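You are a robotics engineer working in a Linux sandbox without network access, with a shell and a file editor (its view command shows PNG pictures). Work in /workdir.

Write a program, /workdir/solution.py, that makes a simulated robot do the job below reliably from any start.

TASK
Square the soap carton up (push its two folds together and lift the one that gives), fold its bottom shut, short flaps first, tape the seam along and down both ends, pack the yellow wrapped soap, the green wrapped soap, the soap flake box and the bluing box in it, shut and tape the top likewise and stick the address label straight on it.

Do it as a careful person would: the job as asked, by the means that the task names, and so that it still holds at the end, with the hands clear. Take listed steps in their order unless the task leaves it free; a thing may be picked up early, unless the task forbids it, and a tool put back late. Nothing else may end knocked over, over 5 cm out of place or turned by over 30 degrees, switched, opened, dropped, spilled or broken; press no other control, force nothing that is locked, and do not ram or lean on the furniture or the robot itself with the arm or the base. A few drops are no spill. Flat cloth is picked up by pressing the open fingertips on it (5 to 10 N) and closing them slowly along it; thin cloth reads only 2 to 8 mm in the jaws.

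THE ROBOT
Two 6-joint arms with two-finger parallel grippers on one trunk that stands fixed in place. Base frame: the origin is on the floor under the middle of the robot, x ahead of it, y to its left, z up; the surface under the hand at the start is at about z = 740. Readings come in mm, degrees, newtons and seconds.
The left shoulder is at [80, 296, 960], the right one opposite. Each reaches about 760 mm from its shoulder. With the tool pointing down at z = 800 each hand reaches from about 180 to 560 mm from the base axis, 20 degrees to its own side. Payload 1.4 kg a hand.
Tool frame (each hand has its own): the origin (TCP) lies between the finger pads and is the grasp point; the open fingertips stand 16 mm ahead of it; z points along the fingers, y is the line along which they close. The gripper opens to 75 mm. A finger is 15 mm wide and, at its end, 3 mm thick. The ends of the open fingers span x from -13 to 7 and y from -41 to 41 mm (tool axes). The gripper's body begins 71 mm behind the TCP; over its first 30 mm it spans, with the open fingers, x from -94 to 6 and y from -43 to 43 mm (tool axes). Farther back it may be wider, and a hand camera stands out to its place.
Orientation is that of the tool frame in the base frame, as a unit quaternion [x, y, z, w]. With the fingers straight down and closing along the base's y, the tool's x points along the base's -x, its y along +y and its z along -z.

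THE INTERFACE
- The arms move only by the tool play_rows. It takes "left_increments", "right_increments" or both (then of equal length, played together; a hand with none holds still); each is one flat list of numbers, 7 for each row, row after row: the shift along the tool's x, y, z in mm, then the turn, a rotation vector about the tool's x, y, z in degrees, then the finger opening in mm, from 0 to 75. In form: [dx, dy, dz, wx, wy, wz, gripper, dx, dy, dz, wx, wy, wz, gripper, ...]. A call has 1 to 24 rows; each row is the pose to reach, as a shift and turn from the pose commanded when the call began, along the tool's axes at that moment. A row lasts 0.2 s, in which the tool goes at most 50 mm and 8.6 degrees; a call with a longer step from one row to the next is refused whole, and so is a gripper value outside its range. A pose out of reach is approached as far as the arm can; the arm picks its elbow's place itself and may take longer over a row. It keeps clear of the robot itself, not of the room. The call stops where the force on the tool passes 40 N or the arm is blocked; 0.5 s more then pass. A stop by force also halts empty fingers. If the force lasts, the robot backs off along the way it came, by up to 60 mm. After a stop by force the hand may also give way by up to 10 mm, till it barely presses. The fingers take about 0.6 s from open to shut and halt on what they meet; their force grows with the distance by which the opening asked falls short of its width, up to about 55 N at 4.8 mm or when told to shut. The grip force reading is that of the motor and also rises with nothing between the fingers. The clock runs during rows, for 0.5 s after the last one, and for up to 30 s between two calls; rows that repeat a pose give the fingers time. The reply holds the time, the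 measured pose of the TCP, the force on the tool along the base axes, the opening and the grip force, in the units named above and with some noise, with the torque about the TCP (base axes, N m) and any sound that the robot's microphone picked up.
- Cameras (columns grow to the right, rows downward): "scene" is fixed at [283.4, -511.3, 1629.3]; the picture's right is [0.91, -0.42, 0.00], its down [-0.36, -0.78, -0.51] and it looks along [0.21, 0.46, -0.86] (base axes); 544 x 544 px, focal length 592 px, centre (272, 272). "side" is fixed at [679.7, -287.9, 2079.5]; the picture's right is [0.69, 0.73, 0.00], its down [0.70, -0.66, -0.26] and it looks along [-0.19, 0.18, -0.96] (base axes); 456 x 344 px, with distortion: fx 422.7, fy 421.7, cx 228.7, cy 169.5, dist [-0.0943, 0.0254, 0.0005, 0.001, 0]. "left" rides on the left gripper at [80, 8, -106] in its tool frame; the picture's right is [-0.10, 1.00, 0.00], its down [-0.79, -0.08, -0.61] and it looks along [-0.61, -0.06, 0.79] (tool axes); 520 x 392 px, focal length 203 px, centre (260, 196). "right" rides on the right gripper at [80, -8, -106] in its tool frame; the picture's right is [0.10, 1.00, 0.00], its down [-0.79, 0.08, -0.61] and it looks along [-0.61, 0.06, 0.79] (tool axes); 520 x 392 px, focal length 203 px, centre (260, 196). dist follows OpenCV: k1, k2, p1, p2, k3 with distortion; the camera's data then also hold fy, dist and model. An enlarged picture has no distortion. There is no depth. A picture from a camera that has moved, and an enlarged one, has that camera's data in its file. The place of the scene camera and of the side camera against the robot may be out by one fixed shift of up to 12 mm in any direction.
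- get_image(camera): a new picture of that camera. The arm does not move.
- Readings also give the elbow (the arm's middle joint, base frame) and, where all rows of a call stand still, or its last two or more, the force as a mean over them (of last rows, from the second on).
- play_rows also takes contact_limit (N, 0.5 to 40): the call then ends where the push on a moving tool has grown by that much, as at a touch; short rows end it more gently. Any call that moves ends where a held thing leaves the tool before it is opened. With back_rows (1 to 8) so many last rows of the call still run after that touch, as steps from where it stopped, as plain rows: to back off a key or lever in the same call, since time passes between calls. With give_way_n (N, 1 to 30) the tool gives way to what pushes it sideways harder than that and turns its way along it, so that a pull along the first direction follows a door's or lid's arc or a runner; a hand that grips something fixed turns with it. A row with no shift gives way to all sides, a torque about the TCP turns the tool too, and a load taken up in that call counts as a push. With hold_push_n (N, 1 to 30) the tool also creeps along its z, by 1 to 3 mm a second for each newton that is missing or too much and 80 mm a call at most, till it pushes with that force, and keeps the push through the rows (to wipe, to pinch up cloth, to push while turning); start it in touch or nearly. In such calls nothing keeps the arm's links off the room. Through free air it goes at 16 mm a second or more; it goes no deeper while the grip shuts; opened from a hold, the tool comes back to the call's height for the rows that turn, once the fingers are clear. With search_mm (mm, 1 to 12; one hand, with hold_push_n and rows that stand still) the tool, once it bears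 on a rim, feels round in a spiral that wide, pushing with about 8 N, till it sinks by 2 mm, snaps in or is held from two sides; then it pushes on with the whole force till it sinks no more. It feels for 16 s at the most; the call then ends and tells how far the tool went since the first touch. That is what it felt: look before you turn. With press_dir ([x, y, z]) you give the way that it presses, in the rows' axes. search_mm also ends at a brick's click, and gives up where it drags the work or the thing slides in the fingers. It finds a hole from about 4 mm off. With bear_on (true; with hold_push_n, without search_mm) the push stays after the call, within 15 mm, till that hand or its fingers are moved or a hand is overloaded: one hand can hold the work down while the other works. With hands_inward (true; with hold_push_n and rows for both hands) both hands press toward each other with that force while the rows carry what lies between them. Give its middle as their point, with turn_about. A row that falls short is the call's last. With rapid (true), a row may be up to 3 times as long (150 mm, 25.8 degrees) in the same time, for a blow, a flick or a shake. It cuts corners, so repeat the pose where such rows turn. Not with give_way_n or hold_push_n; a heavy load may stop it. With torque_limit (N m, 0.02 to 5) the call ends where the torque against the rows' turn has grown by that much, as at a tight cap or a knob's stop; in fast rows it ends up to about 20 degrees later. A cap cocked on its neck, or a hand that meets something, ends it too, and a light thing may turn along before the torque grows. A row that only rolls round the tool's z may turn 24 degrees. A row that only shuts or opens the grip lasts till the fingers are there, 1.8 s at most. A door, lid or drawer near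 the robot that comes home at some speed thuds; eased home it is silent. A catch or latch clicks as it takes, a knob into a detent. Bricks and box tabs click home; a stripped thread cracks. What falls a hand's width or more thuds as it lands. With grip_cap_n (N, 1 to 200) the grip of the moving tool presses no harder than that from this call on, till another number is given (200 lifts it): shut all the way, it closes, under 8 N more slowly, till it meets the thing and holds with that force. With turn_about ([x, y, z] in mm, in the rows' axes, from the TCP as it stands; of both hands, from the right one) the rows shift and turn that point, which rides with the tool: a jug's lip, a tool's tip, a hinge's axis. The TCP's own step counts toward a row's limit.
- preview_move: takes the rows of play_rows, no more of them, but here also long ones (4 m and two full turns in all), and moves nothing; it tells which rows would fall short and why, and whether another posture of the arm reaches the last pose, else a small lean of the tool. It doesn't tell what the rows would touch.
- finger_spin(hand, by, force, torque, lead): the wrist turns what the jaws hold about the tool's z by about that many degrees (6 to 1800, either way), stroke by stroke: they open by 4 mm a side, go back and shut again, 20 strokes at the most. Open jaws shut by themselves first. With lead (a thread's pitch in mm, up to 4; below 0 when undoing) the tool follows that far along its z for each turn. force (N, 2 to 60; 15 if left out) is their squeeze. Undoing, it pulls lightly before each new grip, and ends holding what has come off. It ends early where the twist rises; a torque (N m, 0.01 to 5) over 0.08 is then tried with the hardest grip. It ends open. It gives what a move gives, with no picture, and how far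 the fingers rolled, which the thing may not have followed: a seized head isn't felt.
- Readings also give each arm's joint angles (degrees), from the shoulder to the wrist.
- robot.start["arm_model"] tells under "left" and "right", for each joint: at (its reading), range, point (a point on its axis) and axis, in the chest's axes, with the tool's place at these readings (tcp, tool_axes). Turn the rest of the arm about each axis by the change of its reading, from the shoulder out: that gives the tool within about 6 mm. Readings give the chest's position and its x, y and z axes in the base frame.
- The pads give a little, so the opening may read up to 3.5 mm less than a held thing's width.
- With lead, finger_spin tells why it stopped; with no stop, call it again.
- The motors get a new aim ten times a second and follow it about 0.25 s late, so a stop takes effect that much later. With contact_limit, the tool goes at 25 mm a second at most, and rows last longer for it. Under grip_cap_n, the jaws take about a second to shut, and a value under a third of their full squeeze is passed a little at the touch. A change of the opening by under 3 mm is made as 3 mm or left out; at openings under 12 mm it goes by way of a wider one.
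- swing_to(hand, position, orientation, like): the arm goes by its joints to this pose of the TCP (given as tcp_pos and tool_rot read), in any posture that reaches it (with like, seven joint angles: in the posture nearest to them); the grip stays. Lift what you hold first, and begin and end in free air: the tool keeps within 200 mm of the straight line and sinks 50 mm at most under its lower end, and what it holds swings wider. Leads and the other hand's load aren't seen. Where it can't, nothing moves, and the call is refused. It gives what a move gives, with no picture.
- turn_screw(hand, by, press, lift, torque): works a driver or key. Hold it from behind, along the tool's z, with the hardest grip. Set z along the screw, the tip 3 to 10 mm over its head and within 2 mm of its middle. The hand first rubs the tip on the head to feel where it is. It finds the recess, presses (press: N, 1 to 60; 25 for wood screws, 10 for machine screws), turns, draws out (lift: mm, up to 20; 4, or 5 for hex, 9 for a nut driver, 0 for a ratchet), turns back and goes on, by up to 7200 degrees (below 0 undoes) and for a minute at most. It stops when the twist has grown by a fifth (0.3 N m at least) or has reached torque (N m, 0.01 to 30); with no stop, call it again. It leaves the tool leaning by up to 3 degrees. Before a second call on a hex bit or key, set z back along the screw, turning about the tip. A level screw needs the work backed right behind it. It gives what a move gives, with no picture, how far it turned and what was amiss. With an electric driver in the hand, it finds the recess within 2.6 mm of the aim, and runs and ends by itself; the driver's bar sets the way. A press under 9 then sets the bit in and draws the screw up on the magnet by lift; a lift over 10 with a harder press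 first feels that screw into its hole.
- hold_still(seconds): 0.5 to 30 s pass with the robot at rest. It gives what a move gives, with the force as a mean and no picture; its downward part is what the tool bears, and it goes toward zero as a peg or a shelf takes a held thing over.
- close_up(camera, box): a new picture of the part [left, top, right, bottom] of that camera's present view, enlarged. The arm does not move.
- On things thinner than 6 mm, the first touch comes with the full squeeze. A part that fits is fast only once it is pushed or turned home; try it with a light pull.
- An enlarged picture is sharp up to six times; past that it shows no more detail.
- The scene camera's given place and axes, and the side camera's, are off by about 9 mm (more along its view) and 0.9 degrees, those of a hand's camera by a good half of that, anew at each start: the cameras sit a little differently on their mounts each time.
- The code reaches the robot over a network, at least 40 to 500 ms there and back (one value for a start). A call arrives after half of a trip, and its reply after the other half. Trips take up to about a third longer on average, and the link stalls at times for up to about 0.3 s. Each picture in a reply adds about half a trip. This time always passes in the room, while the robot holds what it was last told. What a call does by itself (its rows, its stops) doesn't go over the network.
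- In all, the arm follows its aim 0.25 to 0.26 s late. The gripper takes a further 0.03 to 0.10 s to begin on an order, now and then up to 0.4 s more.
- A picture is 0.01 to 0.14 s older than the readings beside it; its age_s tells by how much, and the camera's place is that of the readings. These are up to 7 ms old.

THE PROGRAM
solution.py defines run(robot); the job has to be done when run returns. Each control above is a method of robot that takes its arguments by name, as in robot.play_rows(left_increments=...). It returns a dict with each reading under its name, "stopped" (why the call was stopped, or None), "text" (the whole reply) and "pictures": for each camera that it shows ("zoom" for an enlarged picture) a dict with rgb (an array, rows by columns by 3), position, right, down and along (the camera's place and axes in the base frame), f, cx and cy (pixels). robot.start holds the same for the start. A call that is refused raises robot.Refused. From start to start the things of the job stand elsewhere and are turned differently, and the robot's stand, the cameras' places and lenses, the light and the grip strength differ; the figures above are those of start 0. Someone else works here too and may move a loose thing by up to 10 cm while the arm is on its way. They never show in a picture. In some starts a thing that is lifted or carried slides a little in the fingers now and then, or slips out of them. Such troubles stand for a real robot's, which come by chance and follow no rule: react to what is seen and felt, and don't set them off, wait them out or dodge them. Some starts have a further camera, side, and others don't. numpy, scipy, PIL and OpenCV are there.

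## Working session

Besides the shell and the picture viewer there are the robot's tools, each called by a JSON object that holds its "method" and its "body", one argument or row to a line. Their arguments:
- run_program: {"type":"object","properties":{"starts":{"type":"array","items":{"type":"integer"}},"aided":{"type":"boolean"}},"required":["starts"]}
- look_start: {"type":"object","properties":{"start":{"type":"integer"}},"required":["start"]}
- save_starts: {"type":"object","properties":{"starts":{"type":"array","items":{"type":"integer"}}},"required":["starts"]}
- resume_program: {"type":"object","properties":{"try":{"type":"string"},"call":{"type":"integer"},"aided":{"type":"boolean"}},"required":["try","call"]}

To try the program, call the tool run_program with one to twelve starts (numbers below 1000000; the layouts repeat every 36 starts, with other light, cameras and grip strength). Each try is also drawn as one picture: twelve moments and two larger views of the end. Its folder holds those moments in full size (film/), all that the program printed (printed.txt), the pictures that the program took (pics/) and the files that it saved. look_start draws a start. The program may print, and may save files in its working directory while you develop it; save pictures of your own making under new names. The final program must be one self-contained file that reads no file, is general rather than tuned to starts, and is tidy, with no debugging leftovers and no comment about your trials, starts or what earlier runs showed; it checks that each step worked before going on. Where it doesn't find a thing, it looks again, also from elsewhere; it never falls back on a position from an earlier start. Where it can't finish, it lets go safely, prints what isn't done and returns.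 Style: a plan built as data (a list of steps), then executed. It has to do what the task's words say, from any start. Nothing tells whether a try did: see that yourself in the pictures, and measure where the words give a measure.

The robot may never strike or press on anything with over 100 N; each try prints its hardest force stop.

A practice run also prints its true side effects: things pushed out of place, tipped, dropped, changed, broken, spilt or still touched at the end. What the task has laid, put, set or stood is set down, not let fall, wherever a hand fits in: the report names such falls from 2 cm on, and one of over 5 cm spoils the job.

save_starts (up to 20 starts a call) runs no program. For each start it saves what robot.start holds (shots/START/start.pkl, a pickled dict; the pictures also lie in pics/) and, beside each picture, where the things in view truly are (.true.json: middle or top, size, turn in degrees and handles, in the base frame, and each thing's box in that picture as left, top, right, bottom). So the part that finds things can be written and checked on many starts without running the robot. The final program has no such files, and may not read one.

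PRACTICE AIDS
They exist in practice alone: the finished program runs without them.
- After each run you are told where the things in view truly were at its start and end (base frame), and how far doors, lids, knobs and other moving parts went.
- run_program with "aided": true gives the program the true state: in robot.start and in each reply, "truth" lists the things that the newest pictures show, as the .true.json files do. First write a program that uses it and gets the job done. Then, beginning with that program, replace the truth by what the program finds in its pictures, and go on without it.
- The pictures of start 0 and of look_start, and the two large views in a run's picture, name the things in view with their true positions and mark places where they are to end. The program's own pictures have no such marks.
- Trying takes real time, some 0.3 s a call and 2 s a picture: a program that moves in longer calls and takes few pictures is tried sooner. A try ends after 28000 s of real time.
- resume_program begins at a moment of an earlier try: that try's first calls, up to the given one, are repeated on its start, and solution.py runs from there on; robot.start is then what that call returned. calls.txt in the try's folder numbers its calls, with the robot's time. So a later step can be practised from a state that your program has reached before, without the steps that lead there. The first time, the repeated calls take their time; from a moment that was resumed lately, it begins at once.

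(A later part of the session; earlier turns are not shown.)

View /workdir/dev/t.png

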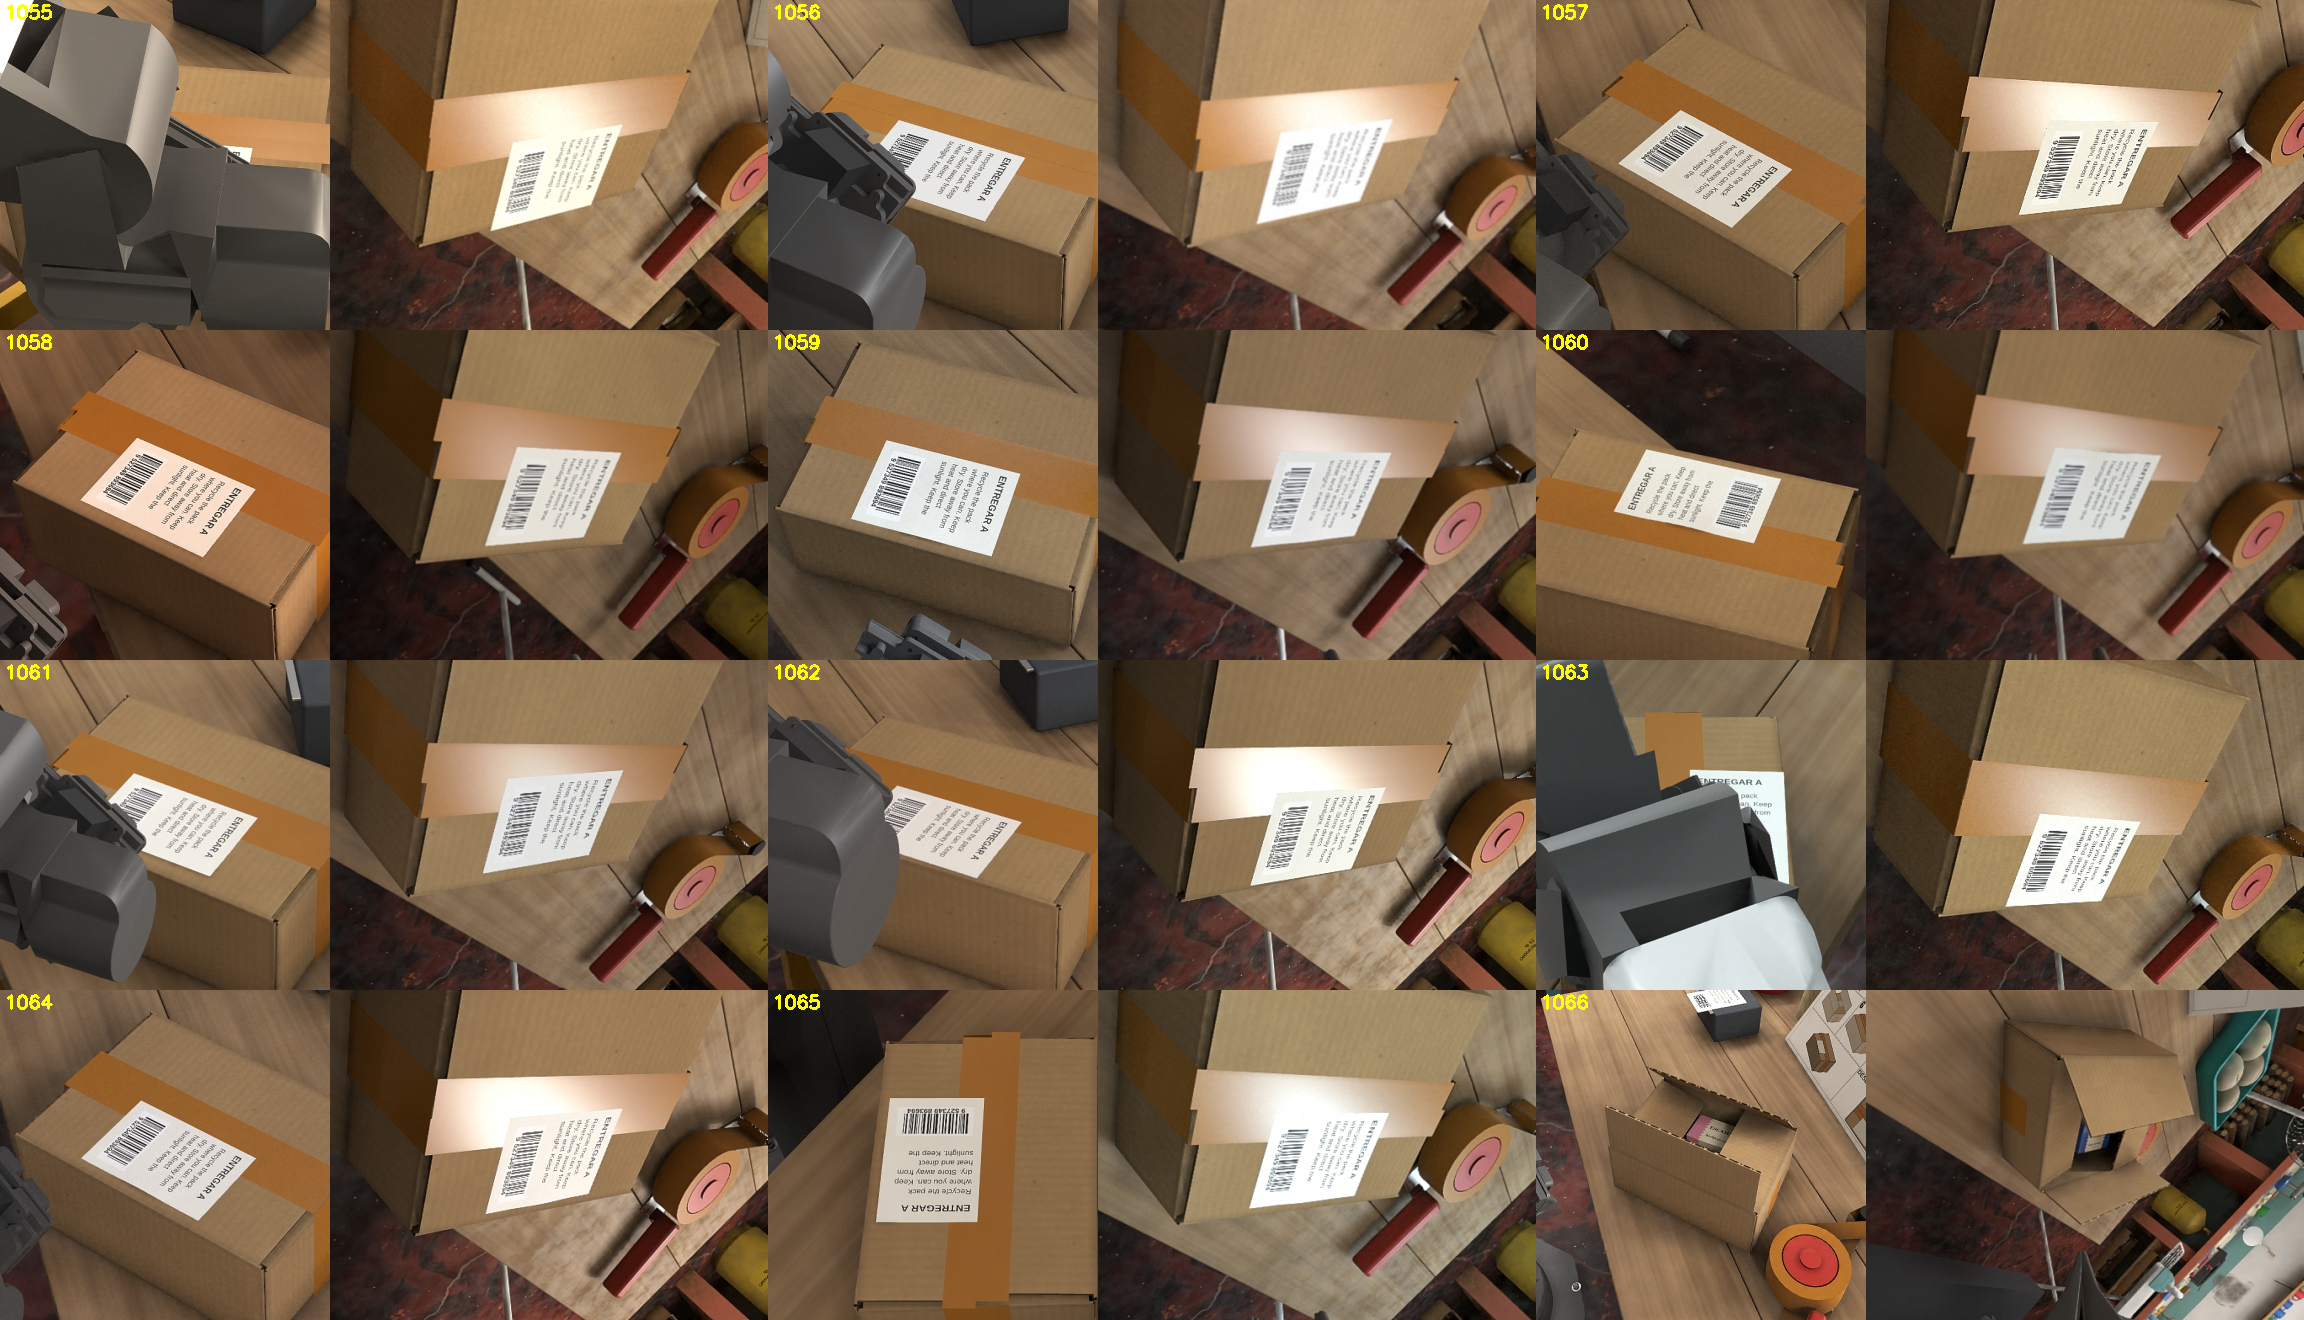

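```bash
cd /workdir; cat runs/088_start1066/printed.txt; python3 dev/cv.py 088 1066 -l 900 1370; cat dev/replay.py; cat dev/opt_res.py; cat dev/r10.py
```

```text
pack the bluing box: the fingers missed the bluing box
fold the top's near long flap: the fingers missed the near flap
fold the top's near long flap: the fingers missed the near flap
fold the top's near long flap: the fingers missed the near flap
fold the top's near long flap: the fingers missed the near flap
fold the top's near long flap: the fingers missed the near flap
fold the top's near long flap: the fingers missed the near flap
Not done: fold the top's near long flap; tape the top; put the tape gun back; stick the label on; check the label
401:903 402:904 403:910 404:910Z 405:910Z 406:910I 407:917 408:918 409:919 410:920 411:921 412:923 413:924 414:926 415:927 416:929 417:929Z 418:929Z 419:937 420:937Z 421:937Z 422:939 423:940 424:941 425:944 426:946 427:952 428:956 429:957 430:958 431:959 432:961 433:962 434:964 435:965 436:966 437:966Z 438:966I 439:966I 440:975 441:975Z 442:975Z 443:976Z 444:984 445:986 446:986Z 447:986Z 448:988 449:989 450:991 451:992 452:992 453:998 454:998 455:999 456:1000 457:1007 458:1008 459:1009Z 460:1009Z 461:1009Z 462:1018 463:1019 464:1019Z 465:1019Z 466:1020I 467:1020I 468:1021I 469:1027 470:1027I 471:1027I 472:1027I 473:1031 474:1031I 475:1031I 476:1037 477:1038 478:1038I 479:1038I 480:1046 481:1046Z 482:1047Z 483:1049 484:1050 485:1053 486:1055 487:1060 488:1063 489:1064 490:1066 491:1067 492:1068 493:1070 494:1071 495:1071Z 496:1071I 497:1071Z 498:1080 499:1080Z 500:1081Z 501:1081Z 502:1089 503:1091 504:1091Z 505:1091Z 506:1093 507:1094 508:1095 509:1096 510:1098 511:1099 512:1100 513:1103 514:1104 515:1109 516:1109Z 517:1109Z 518:1109I 519:1114 520:1115 521:1116 522:1117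 523:1119 524:1120 525:1122 526:1123 527:1125 528:1125Z 529:1125Z 530:1130 531:1130Z 532:1130I 533:1130I 534:1135 535:1139 536:1141 537:1143 538:1146 539:1149 540:1150 541:1151 542:1152 543:1154 544:1160 545:1161 546:1162Z 547:1162Z 548:1162I 549:1170 550:1170Z 551:1170I 552:1170I 553:1177 554:1178 555:1179 556:1181 557:1182 558:1184 559:1187 560:1190 561:1200hold_still 562:1201 563:1203 564:1204 565:1204Z 566:1204I 567:1204I 568:1213 569:1213Z 570:1214I 571:1214I 572:1220 573:1221 574:1223 575:1224 576:1225 577:1226 578:1227 579:1228 580:1229 581:1231 582:1237 583:1237Z 584:1237Z 585:1237Z 586:1245 587:1245Z 588:1245I 589:1245Z 590:1251 591:1252 592:1253 593:1254 594:1256 595:1257 596:1257 597:1258 598:1259swing_to 599:1263 600:1263Z 601:1263Z 602:1264Z 603:1272 604:1272Z 605:1273I 606:1273Z 607:1279 608:1280 609:1281 610:1282 611:1284 612:1285 613:1285 614:1287 615:1288swing_to 616:1292 617:1292Z 618:1292Z 619:1292Z 620:1300 621:1302 622:1302Z 623:1302I 624:1302Z 625:1305 626:1306 627:1307 628:1308 629:1309 630:1311 631:1312 632:1313 633:1314 634:1318 635:1318Z 636:1318Z 637:1318Z 638:1326 639:1327 640:1327Z 641:1327I 642:1327Z 643:1330 644:1331 645:1332 646:1333 647:1334 648:1336 649:1336 650:1338 651:1339 652:1340 653:1341 654:1345 655:1345Z 656:1345Z 657:1345Z 658:1352 659:1352Z 660:1352I 661:1352Z 662:1355 663:1357 664:1358 665:1359 666:1360 667:1361 668:1362 669:1363 670:1367 671:1367Z 672:1367Z 673:1367Z
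"""Replays the pictures of a clean run: R = Replay('081_start1030'); R.views(239, 240, 241); R.job"""
import json
exec(open('/workdir/dev/lib.py').read())
for _n in ('dev_survey', 'dump', 'dev_carton', 'dev_thing', 'keep'): globals()[_n] = lambda *a, **k: None
def _pic(f):
    d = json.load(open(f[:-4] + '.json')); d['rgb'] = cv2.imread(f)[..., ::-1].copy(); return d
class Replay:
    Refused = KeyError
    def __init__(self, run):
        d = '/workdir/runs/%s/' % run
        self.calls = {int(l.split()[0]): (float(l.split()[1]), l.split()[3]) for l in open(d + 'calls.txt') if l[0].isdigit()}
        fs = [f for f in sorted(glob.glob(d + 'pics/*.png'), key=lambda f: int(os.path.basename(f).split('_')[0])) if not os.path.basename(f).startswith('000')]
        self.files = dict(zip([n for n, c in self.calls.items() if c[1] in ('get_image', 'close_up')], fs))
        self.start = {'pictures': {c: _pic(d + 'pics/000_%s.png' % c) for c in CAMERAS}}
        self.mount = {h: Pose((80, -8 * SIDE[h], -106), tool_axes((-0.6097, 0.0597 * SIDE[h], 0.7902), (0.0974 * SIDE[h], 0.9953, 0))) for h in HANDS}
        for h in HANDS: self.set(self.start, h, self.start['pictures'][h], 75)
        cache = '/workdir/dev/rp_%s.pkl' % run
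        if os.path.exists(cache): self.job = pload(cache, self); return
        job = self.job = Job(self); groups = self.groups()[:6]
        globals()['look_round'], old = (lambda job, postures=0: [v for g in groups for v in self.views(*g, opening=(75, 75))]), look_round
        survey(job); globals()['look_round'] = old; pdump(cache, job, self)
    def groups(self):
        out = []
        for n in self.files:
            if out and out[-1][-1] == n - 1 and self.camera(n, out[-1]) is not None: out[-1].append(n)
            else: out.append([n])
        return out
    def camera(self, n, before=()):
        f = self.files[n]; name = f[:-4].split('_')[-1]; p = vec(*json.load(open(f[:-4] + '.json'))['position'])
        if name == 'zoom':
            name = 'scene' if math.dist(p, self.start['pictures']['scene']['position']) < 2 else 'right' if 'left' in [self.camera(m, before[:k]) for k, m in enumerate(before)] or p[1] < -170 else 'left'
        order = [CAMERAS.index(self.camera(m, before[:k])) for k, m in enumerate(before)]
        return name if not order or CAMERAS.index(name) > max(order) else None
    def set(self, reply, h, picture, opening):
        tool = View(picture, h).told @ self.mount[h].inv()
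        reply.update({h + '_tcp_pos': tool.p, h + '_tool_rot': Rotation.from_matrix(tool.R).as_quat(), h + '_opening': opening, 'time_s': 0})
    def get_image(self, camera): return {'pictures': {camera: self.now[camera]}}
    def views(self, *ns, opening=(0, 0)):
        rig = self.job.rig; rig.reply = dict(rig.reply); self.now = {}
        for k, n in enumerate(ns):
            c = self.camera(n, ns[:k]); self.now[c] = _pic(self.files[n])
            if c in HANDS: self.set(rig.reply, c, self.now[c], opening[HANDS.index(c)])
        return [rig.look(c) for c in self.now]
    def see(self, ns, carton, *flaps, opening=(0, 0), **k):
        job = self.job; job.carton = carton; views = self.views(*ns, opening=opening)
        job.rig.look_at = lambda *a, **k: views; globals()['stand_back'] = lambda *a: None
        return see_carton(job, *flaps, **k)
def resumed(robot, name):
    robot = Spy(robot); job = pload(name, robot); rig = job.rig; rig.reply = robot.start; Stance.offsets = rig.offsets; DEV.now = robot.start['time_s']
    rig.__dict__.pop('look_at', None)
    for h in HANDS:
        rig.grip[h] = float(np.clip(round(rig.opening(h)), 0, 75)); rig.told[h] = rig.read(h); rig.aim[h] = rig.pose(h); rig.led[h] = inverse(h, rig.aim[h]); rig.resync(h)
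    return job
def go_on(job, first, last):
    names = [p[0] for p in PLAN]
    for what, step, *arguments in PLAN[names.index(first):names.index(last) + 1]:
        log('---', what)
        for _ in range(TRIES):
            if not job.mishaps and attempt(what, step, job, *arguments): break
            if attempt("let go", let_go, job) and job.carton: attempt("look again", look_again, job)
        else: return
        dev_shot(job, 900)
DEV.stop_on_trouble = 6
def _run(robot):
    if robot.start['time_s'] < 400:
        job = resumed(robot, '/workdir/dev/rp_x.pkl'); go_on(job, "turn it bottom up", "fold the bottom's short flaps")
    else:
        job = resumed(robot, '/workdir/dev/rp_y.pkl'); job.lost['bluing box'] = 'right'; look_again(job)
        go_on(job, "pack the bluing box", "pack the bluing box")
exec(open('/workdir/dev/replay.py').read())
R = Replay('083_start1038'); job = R.job; choose_places(job); job.goods = {}
print(R.see((85, 86, 87), Carton(lying(job.square_at, 88), 88), reach=32, swing=8), job.carton.pose.p, job.carton.wall, heading(job.carton.pose.R[:, 1]) - 90)
del job.rig.look_at; pdump('/workdir/dev/rp_x.pkl', job, R)
R = Replay('083_start1041'); job = R.job; choose_places(job); job.zone = needed_room(job); Stance.offsets = job.rig.offsets
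print(R.see((458, 459, 460), at_work(job, SHUT), reach=32, swing=8, opening=(75, 75)), job.carton.pose.p)
for n in list(GOODS)[:3]: job.goods[n] = slot_of(job, n); job.packed[n] = job.goods.pop(n)
job.goods['bluing box'] = Block(Pose((320, 80, 756)), GOODS['bluing box'][1])
del job.rig.look_at; pdump('/workdir/dev/rp_y.pkl', job, R)
```

```bash
cd /workdir; cat src/j_job.py | sed -n 1,86p; sed -n 120,217p src/j_job.py; cat src/y_run.py
```

```text
# ---------------------------------------------------------------- what is known, and looking again

SURVEY = {"left": [(12, 5, 104, 66, 90, 10), (12, 8, 100, 62, 112, -55), (40, -2, 108, 62, 116, -80),
                   (20, 22, 80, 48, 80, -75), (8, 8, 116, 42, 56, 40), (20, 18, 86, 76, 72, 85)],
          "right": [(6, 5, 104, 66, 90, 5), (-12, 8, 100, 62, 112, -62), (14, -2, 108, 62, 118, -100),
                    (20, 22, 80, 48, 80, -75), (8, 8, 116, 42, 56, 40), (20, 18, 86, 76, 72, 85)]}
REST = {"left": forward("left", (-5, 2, 98, 72, 90, 0)), "right": forward("right", (-18, 2, 98, 72, 90, 0))}
GUN_BLOCKS = [span(Pose(), (-297, -160), (18, 42), (-29, 18)), span(Pose(), (-165, -52), (-5, 112), (-29, 29)),
              span(Pose(), (-60, 12), (-12, 35), (-29, 27))]
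LOOKOUT = {"left": (345, 65, 1085, 100), "right": (255, -355, 952, 0)}
THING_MATCH, CARTON_MATCH, CLEAR_MATCH = 0.4, 0.16, 0.215


class Job:
    """The robot, and all that is known of the table and the things on it."""

    def __init__(self, robot):
        self.rig = Rig(robot)
        self.table = self.carton = self.gun = self.gun_home = self.feeder = None
        self.goods, self.packed, self.clutter, self.mishaps = {}, {}, [], []
        self.square_at = self.route = self.work = self.zone = self.keeping = None
        self.holding, self.pressing, self.lost, self.firmness = {}, False, {}, 1.0

    def things(self):
        """Blocks for each of the loose things on the table."""
        things = {name: [block] for name, block in self.goods.items()}
        if self.gun:
            things["gun"] = [block.moved(self.gun) for block in GUN_BLOCKS]
        if self.feeder:
            things["feeder"] = [FEEDER.moved(self.feeder), Block(self.feeder, LABEL)]
        if self.carton:
            things["carton"] = self.carton.blocks()
        carried = [name for name, _ in self.holding.values()]
        return {name: blocks for name, blocks in things.items() if name not in carried}

    def other_goods(self, name):
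        return [good for other, good in {**self.goods, **self.packed}.items() if other != name and other not in self.lost]

    def take_up(self, hand, name, grasp, balls):
        self.holding[hand], self.rig.held[hand] = (name, grasp), placed(grasp.inv(), balls)

    def let_be(self, hand, place):
        name, self.rig.held[hand] = self.holding.pop(hand)[0], NOTHING
        if name in GOODS:
            self.goods[name] = place
        if name == "gun":
            self.gun = place

    def obstacles(self, *without):
        return self.clutter + [b for name, blocks in self.things().items() if name not in without for b in blocks]

    def travel(self, goals, grips=None, **options):
        """Takes hands to their goals; an idle hand that would be in the way goes to rest."""
        for hand, goal in list(goals.items()):
            idle = OTHER[hand] not in goals and not (self.keeping or self.pressing)
            wanted = np.vstack([hand_balls(hand, p, 75, inverse(hand, p)) for p in (goal, goal.backed(-80))])
            if idle and balls_apart(wanted, self.rig.balls(OTHER[hand])).min() < 60:
                goals = {**goals, OTHER[hand]: REST[OTHER[hand]]}
        travel(self.rig, goals, self.obstacles(), grips, **options)


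def look_round(job, postures=range(6)):
    """Views of the whole table from several postures of both arms."""
    views = []
    for k in postures:
        job.travel({h: forward(h, SURVEY[h][k]) for h in HANDS}, {h: 75 for h in HANDS if h not in job.holding}, rest=2)
        views += [job.rig.look(camera) for camera in (CAMERAS if k == 1 else HANDS)]
    return views


def look_from_here(job):
    return [job.rig.look(camera) for camera in CAMERAS]


def look_from_elsewhere(job):
    return look_round(job, (1, 3, 5))


def sure(found, least, what):
    pose, match = found
    if match < least:
        raise Trouble(f"the {what} is not to be seen")
    return pose


                for h in hands}, rest=2)


def see_carton(job, *flaps, reach=16, swing=5, wide_look=None):
    """Measures where the carton is and how the named upper flaps stand; gives how far it was off (mm).
    job.mishaps lists the other ways in which it may have come to lie."""
    before, screens = job.carton, job.obstacles("carton")[len(job.clutter):]

    def fitted(guess, far, turned):
        sight = Sight(views, guess.pose.p, 250 + far, screens)
        seen = Carton(sight.fit(guess.model(), guess.pose, far, turned), guess.wall, guess.upper, guess.lower)
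        loose_walls = seen.upper == seen.lower == OPEN and (job.mishaps or seen.wall > 10)
        if loose_walls:
            seen = fit_walls(sight, seen)
        for flap in flaps:
            seen.upper[flap] = flap_angle(sight, seen, flap)
        if flaps or loose_walls:
            seen.pose = sight.fit(seen.model(), seen.pose, 6, 1)
        return seen, sight.match(seen.model(), seen.pose) * (1.5 if seen.upper == seen.lower == SHUT else 1)

    for last_look in (bool(job.keeping or job.holding or job.pressing), True):
        views = job.rig.look_at(before.pose.p, 460 + 2 * reach)
        seen, match = fitted(before, reach, swing)
        if match < CLEAR_MATCH + 0.04 * bool(job.mishaps):
            log('   weak %.2f' % match)  # DEV
            searches = [(before, 112, 36)] + [(guess, 72, 20) for guess in job.mishaps]
            if wide_look and match < CARTON_MATCH:
                views = wide_look(job)
                searches += [(guess, 200, 60) for guess in (before, *job.mishaps)]
            other, fit = max((fitted(*search) for search in searches), key=lambda option: option[1])
            if fit > max(match + 0.03, CLEAR_MATCH - 0.02) or fit > max(match + 0.06, CARTON_MATCH):
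                seen, match = other, fit
        dev_carton(job, views, seen, match, flaps)  # DEV
        off = np.dot(before.pose.gap(seen.pose), (1, 2.5))
        if job.mishaps:
            least = CARTON_MATCH if last_look else CLEAR_MATCH
        else:
            least = CARTON_MATCH - last_look * (0.07 if off < 8 else 0.04)
        if match > least:
            job.carton, job.mishaps = seen, []
            return off
        if last_look:
            raise Trouble("the carton is not to be seen as it should stand")
        stand_back(job)


def fit_walls(sight, carton):
    """The open carton with the angle between its walls measured."""
    for step, count, reach, swing in ((3.0, 6, 24, 2.3), (1.5, 2, 4.5, 0.6)):
        options = [carton.sheared(wall) for wall in np.clip(carton.wall + step * np.arange(-count, count + 1), 2, 135)]
        models = [option.model() for option in options]
        for option, model in zip(options, models):
            option.pose = sight.best_near(model, option.pose, reach, swing, step)[0]
        carton = options[np.argmax([sight.match(m, o.pose, max(1.2, 0.7 * step)) for o, m in zip(options, models)])]
    return carton


def flap_angle(sight, carton, flap):
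    def score(angle, blur):
        return sight.scores(carton.flap_model(flap, angle), carton.pose, np.zeros((1, 3)), blur)[0]

    angles = np.arange(-15, 58 if flap in LONG_FLAPS else 121, 3.0)
    if flap in LONG_FLAPS and carton.upper[flap] == 90:
        shut = score(90, 2.1)
        angles = [a for a in angles if score(a, 2.1) > (max(20, 8 + 1.6 * shut) if 31 < a < 49 else 25 + 3 * max(shut, 0))]
        if not angles:
            return 90.0
    rough = max(angles, key=lambda a: score(a, 2.1) * (1.5 if abs(a - carton.upper[flap]) < 13 else 1))
    return max(rough + np.arange(-2, 3.0), key=lambda a: score(a, 1.2))


def approach(job, plan, grips, *flaps):
    """Takes hands to the start that plan() gives with its moves, again if the carton has moved meanwhile."""
    for _ in range(3):
        start, moves = plan()
        job.travel(start, grips, rest=1)
        if see_carton(job, *flaps) < 11:
            if any(job.rig.aim[h].gap(start[h])[0] > 10 for h in start):
                job.travel(start, grips, rest=1)
            return moves
    raise Trouble("the carton does not stay in place")


def see_close(job, model, guess, size, hand, least=THING_MATCH):
    """The pose of a thing that is about at guess, from a close look; None if it is not there."""
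    views = job.rig.look_at(guess.p, size + 120, ("scene", hand))
    pose, match = best_fit(views, model, [guess], size, 16, 16, job.carton.blocks())
    dev_thing(job, views, model, guess, pose, match)  # DEV
    return pose if match > least else None


def search(job, find, what):
    """Looks for a thing all over the table: from where the hands are, then from elsewhere."""
    found, match = find(look_from_here(job), job.table)
    log('   searched', what, match)  # DEV
    if match > THING_MATCH + 0.1:
        return found
    return sure(find(look_from_elsewhere(job), job.table), THING_MATCH - 0.1, what)

# ---------------------------------------------------------------- the plan

def closing(end):
    return [(f"fold the {end}'s far long flap", fold_long_flap, "far"),
            (f"fold the {end}'s near long flap", fold_long_flap, "near"),
            (f"tape the {end}", tape)]


PLAN = [("find the things", survey),
        ("make room", make_room),
        ("draw the flat carton near", draw_near),
        ("bring the goods within reach", gather_goods),
        ("square the carton up", square_up),
        ("turn it bottom up", turn_bottom_up),
        ("fold the bottom's short flaps", fold_short_flaps),
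        ("set the carton in its place", bring_to_work),
        *closing("bottom"),
        ("turn it upright", turn_upright),
        *[(f"pack the {name}", pack, name) for name in GOODS],
        ("set the packed carton in its place", bring_to_work, 40, 8),
        ("fold the top's short flaps", fold_short_flaps),
        *closing("top"),
        ("put the tape gun back", return_gun),
        ("stick the label on", stick_label),
        ("check the label", check_label)]
TRIES = 6


def set_down(job, hand):
    """Puts away the gun or the good that a hand still holds; if that has slipped out, finds it again."""
    rig, name = job.rig, job.holding[hand][0]
    if name != "label" and rig.opening(hand) < 12:
        job.let_be(hand, job.gun if name == "gun" else job.goods.get(name))
        job.lost[name] = hand
    elif name == "gun":
        lay_gun(job, job.gun)
    elif name in GOODS:
        put(job, hand, job.goods[name], LIFT, 22)


def let_go(job):
    """After trouble: both hands let go of the carton, put away what they hold and draw back."""
    rig, way_out, job.keeping = job.rig, job.keeping, None
    end_pressing(job)
    for hand in HANDS:
        rig.go(hand, rig.pose(hand), may_stop=True)
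        if hand not in job.holding and rig.opening(hand) > rig.grip[hand] + 1:
            rig.set_grip(hand, min(rig.opening(hand) + 22, 75), grip_cap_n=200)
    for hand in HANDS:
        near = job.carton and clearances(rig.balls(hand), job.obstacles()).min() < 15
        if hand == "right" and way_out:
            rig.go(hand, *way_out, step=15, may_stop=True)
        elif near and hand not in job.holding:
            rig.go(hand, rig.pose(hand).backed(60), step=20, may_stop=True)
    for hand in list(job.holding):
        set_down(job, hand)


def look_again(job):
    """After trouble: finds the carton as it now stands, and whatever has slipped from the fingers."""
    stand_back(job)
    try:
        see_carton(job, reach=32, swing=8, wide_look=look_from_here)
    except Trouble:
        see_carton(job, reach=32, swing=8, wide_look=look_from_elsewhere)
    while job.lost:
        name, hand = job.lost.popitem()
        if name in GOODS:
            job.goods[name] = hand == "right" and search_carton(job, name) or search_good(job, name)
        elif name == "gun":
            job.gun = search(job, find_gun, "tape gun")


def attempt(what, step, *arguments):
    try:
        step(*arguments)
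    except (Trouble, ValueError, arguments[0].rig.robot.Refused) as trouble:
        print(f"{what}: {trouble}")
        dev_trouble(arguments[0], what, trouble)  # DEV
        return False
    return True


def run(robot):
    job = Job(robot)
    job, first = dev_start(job)  # DEV
    for number, (what, step, *arguments) in enumerate(PLAN):
        if not dev_step(job, number, first, what): continue  # DEV
        for _ in range(TRIES):
            if not job.mishaps and attempt(what, step, job, *arguments):
                break
            if attempt("let go", let_go, job) and job.carton:
                attempt("look again", look_again, job)
        else:
            print("Not done:", "; ".join(later[0] for later in PLAN[number:]))
            return
        dev_done(job, number, what)  # DEV
    print("The carton is packed, taped and labelled.")
```

```bash
cd /workdir; H=380 C=5 python3 dev/cv.py 088 1066:546-586
```

```text
15
```

View /workdir/dev/t.png

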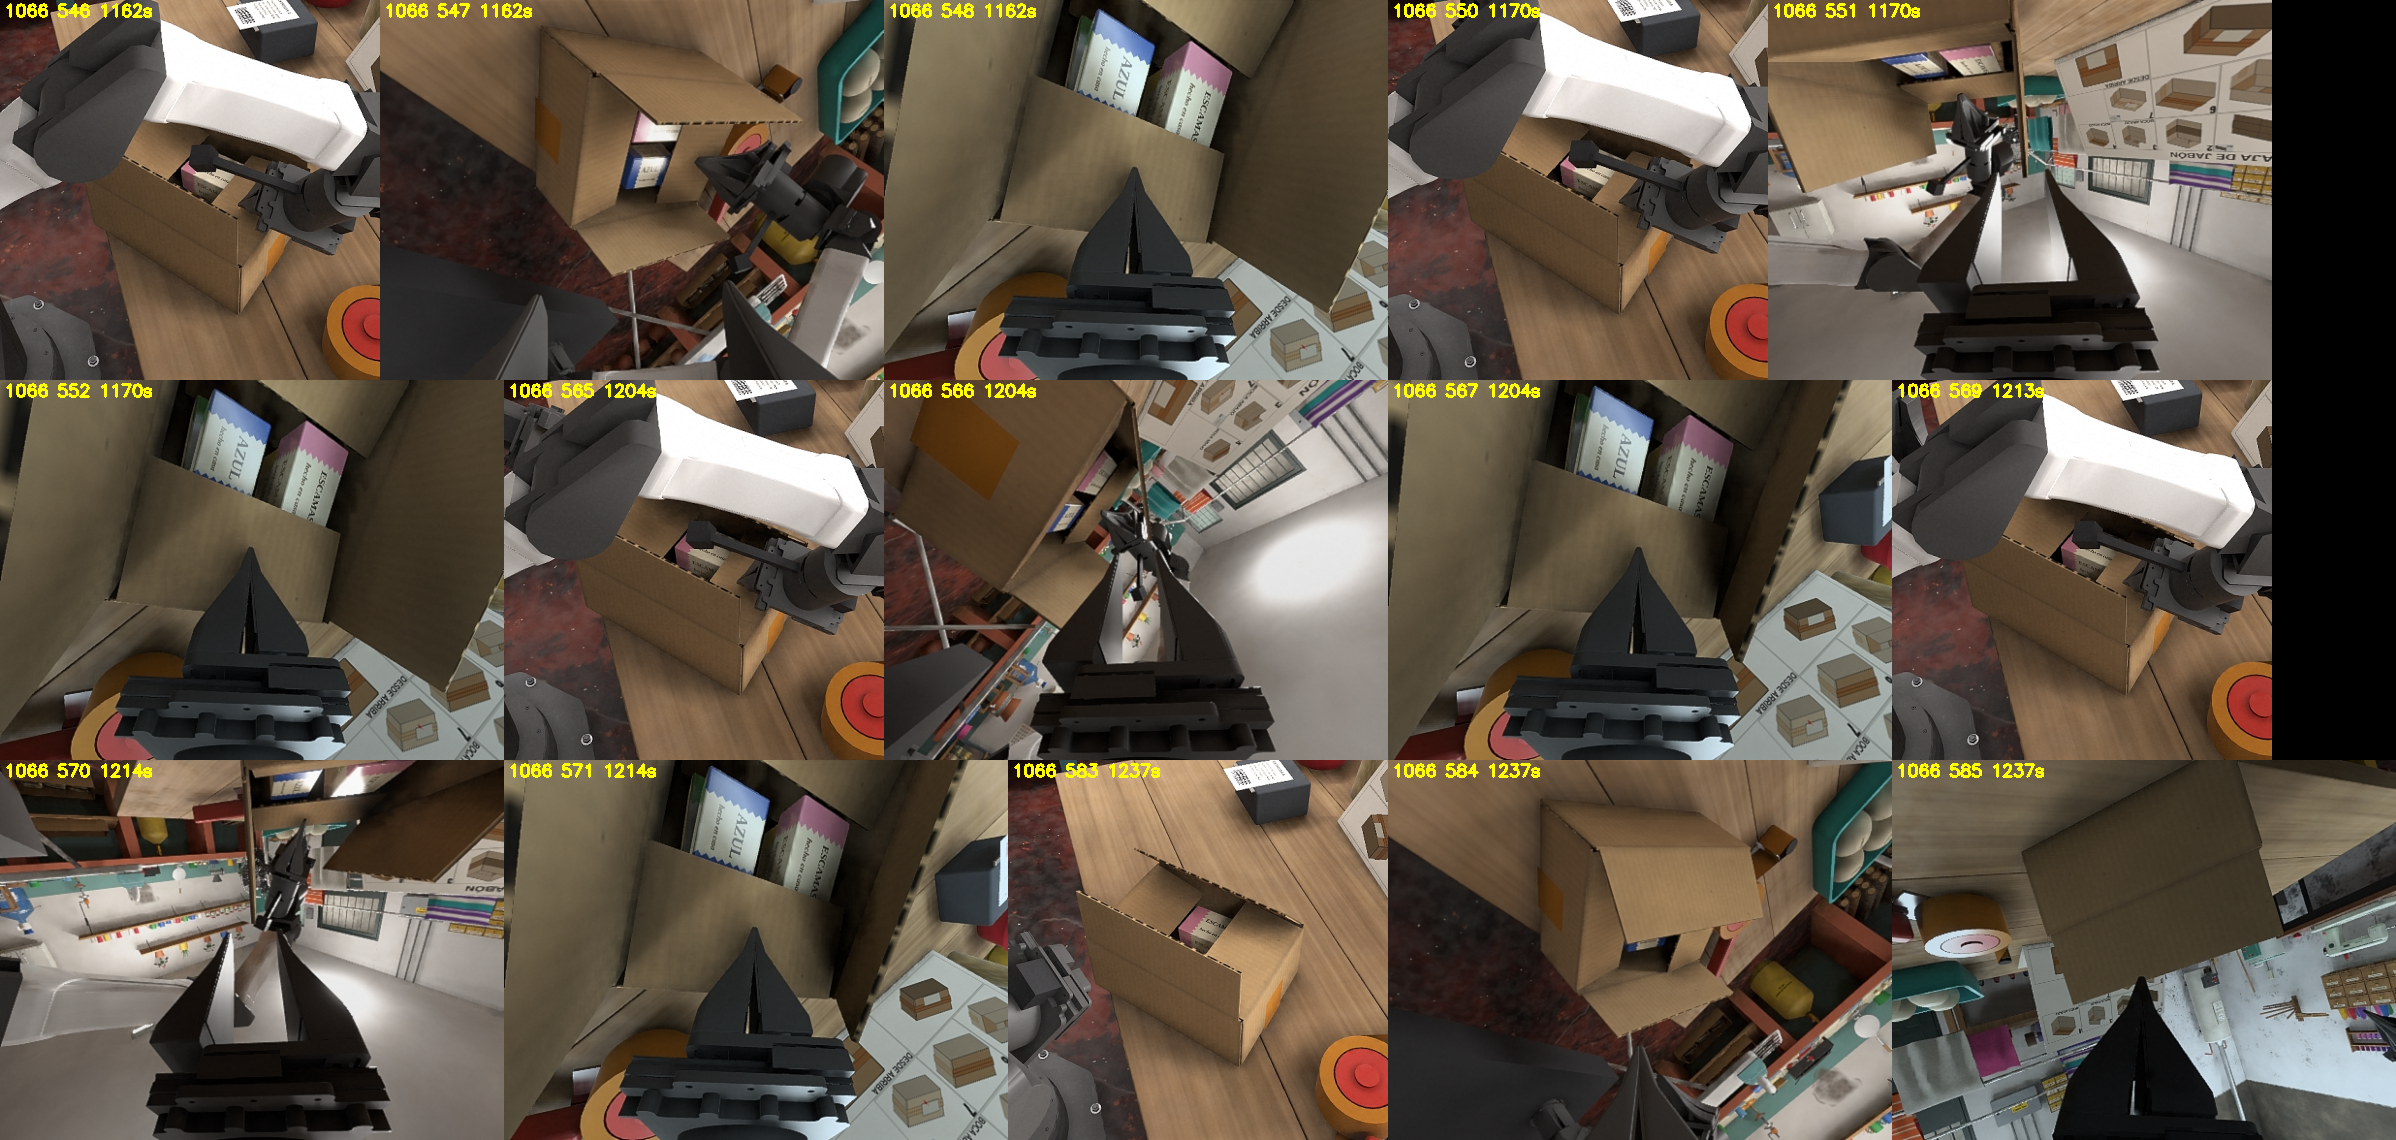

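```bash
cd /workdir; ls runs/088_start1066; sed -n '553,562p;572,584p;590,600p' runs/088_start1066/calls.txt | cut -c1-220; grep -n "def close_in" -A22 src/*.py; H=380 C=5 python3 dev/cv.py 088 1066:587-589,600-606,616-624,640-642,659-661
```

```text
calls.txt
film
film.png
pics
printed.txt
solution.py
553 1177.2 s play_rows
554 1178.2 s play_rows
555 1179.2 s play_rows
556 1181.0 s play_rows
557 1182.0 s play_rows
558 1183.6 s play_rows
559 1187.0 s play_rows
560 1190.0 s play_rows
561 1199.6 s hold_still
562 1201.2 s play_rows
572 1220.3 s play_rows
573 1221.3 s play_rows
574 1222.9 s play_rows
575 1223.9 s play_rows
576 1224.8 s play_rows
577 1226.4 s play_rows
578 1227.2 s play_rows
579 1228.0 s play_rows
580 1229.2 s play_rows
581 1231.4 s play_rows
582 1236.9 s play_rows
583 1237.0 s close_up
584 1237.2 s close_up
590 1250.6 s play_rows
591 1252.2 s play_rows
592 1253.2 s play_rows
593 1254.2 s play_rows
594 1255.8 s play_rows
595 1256.6 s play_rows
596 1257.4 s play_rows
597 1258.5 s play_rows
598 1259.4 s swing_to
599 1263.0 s play_rows
600 1263.1 s close_up
src/k_goods.py:135:def close_in(rig, hand, start, pose):
src/k_goods.py-136-    """Brings the fingers exactly to a pose, straight from a start just before it."""
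src/k_goods.py-137-    rig.go(hand, start, step=25, rest=1)
src/k_goods.py-138-    rig.settle(hand, start)
src/k_goods.py-139-    lag = rig.aim[hand].p - rig.pose(hand).p
src/k_goods.py-140-    rig.go(hand, pose.shifted(lag * (1, 1, 0)), step=14, rest=1)
src/k_goods.py-141-    rig.settle(hand, pose, tries=2)
src/k_goods.py-142-
src/k_goods.py-143-
src/k_goods.py-144-def put(job, hand, place, height, wide, lean=0.0):
src/k_goods.py-145-    """Sets down what the hand holds, from this high above its place, and withdraws the same way."""
src/k_goods.py-146-    rig, (name, grasp) = job.rig, job.holding[hand]
src/k_goods.py-147-    pose, near = tipped(place, lean) @ grasp, min(height, 48)
src/k_goods.py-148-
src/k_goods.py-149-    def lower(goal, slack, step, rest):
src/k_goods.py-150-        rig.go(hand, goal, step=step, rest=rest)
src/k_goods.py-151-        if rig.pose(hand).p[2] > goal.p[2] + slack:
src/k_goods.py-152-            rig.go(hand, pose.shifted(height * UP), step=25)
src/k_goods.py-153-            job.lost.update(dict.fromkeys(set(job.goods) - {name}))
src/k_goods.py-154-            raise Trouble(f"something is in the way of the {name}")
src/k_goods.py-155-
src/k_goods.py-156-    job.travel({hand: pose.shifted(height * UP)}, step=36, rest=1)
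src/k_goods.py-157-    for above in sorted({max(height - 55, near), near}, reverse=True):
21
```

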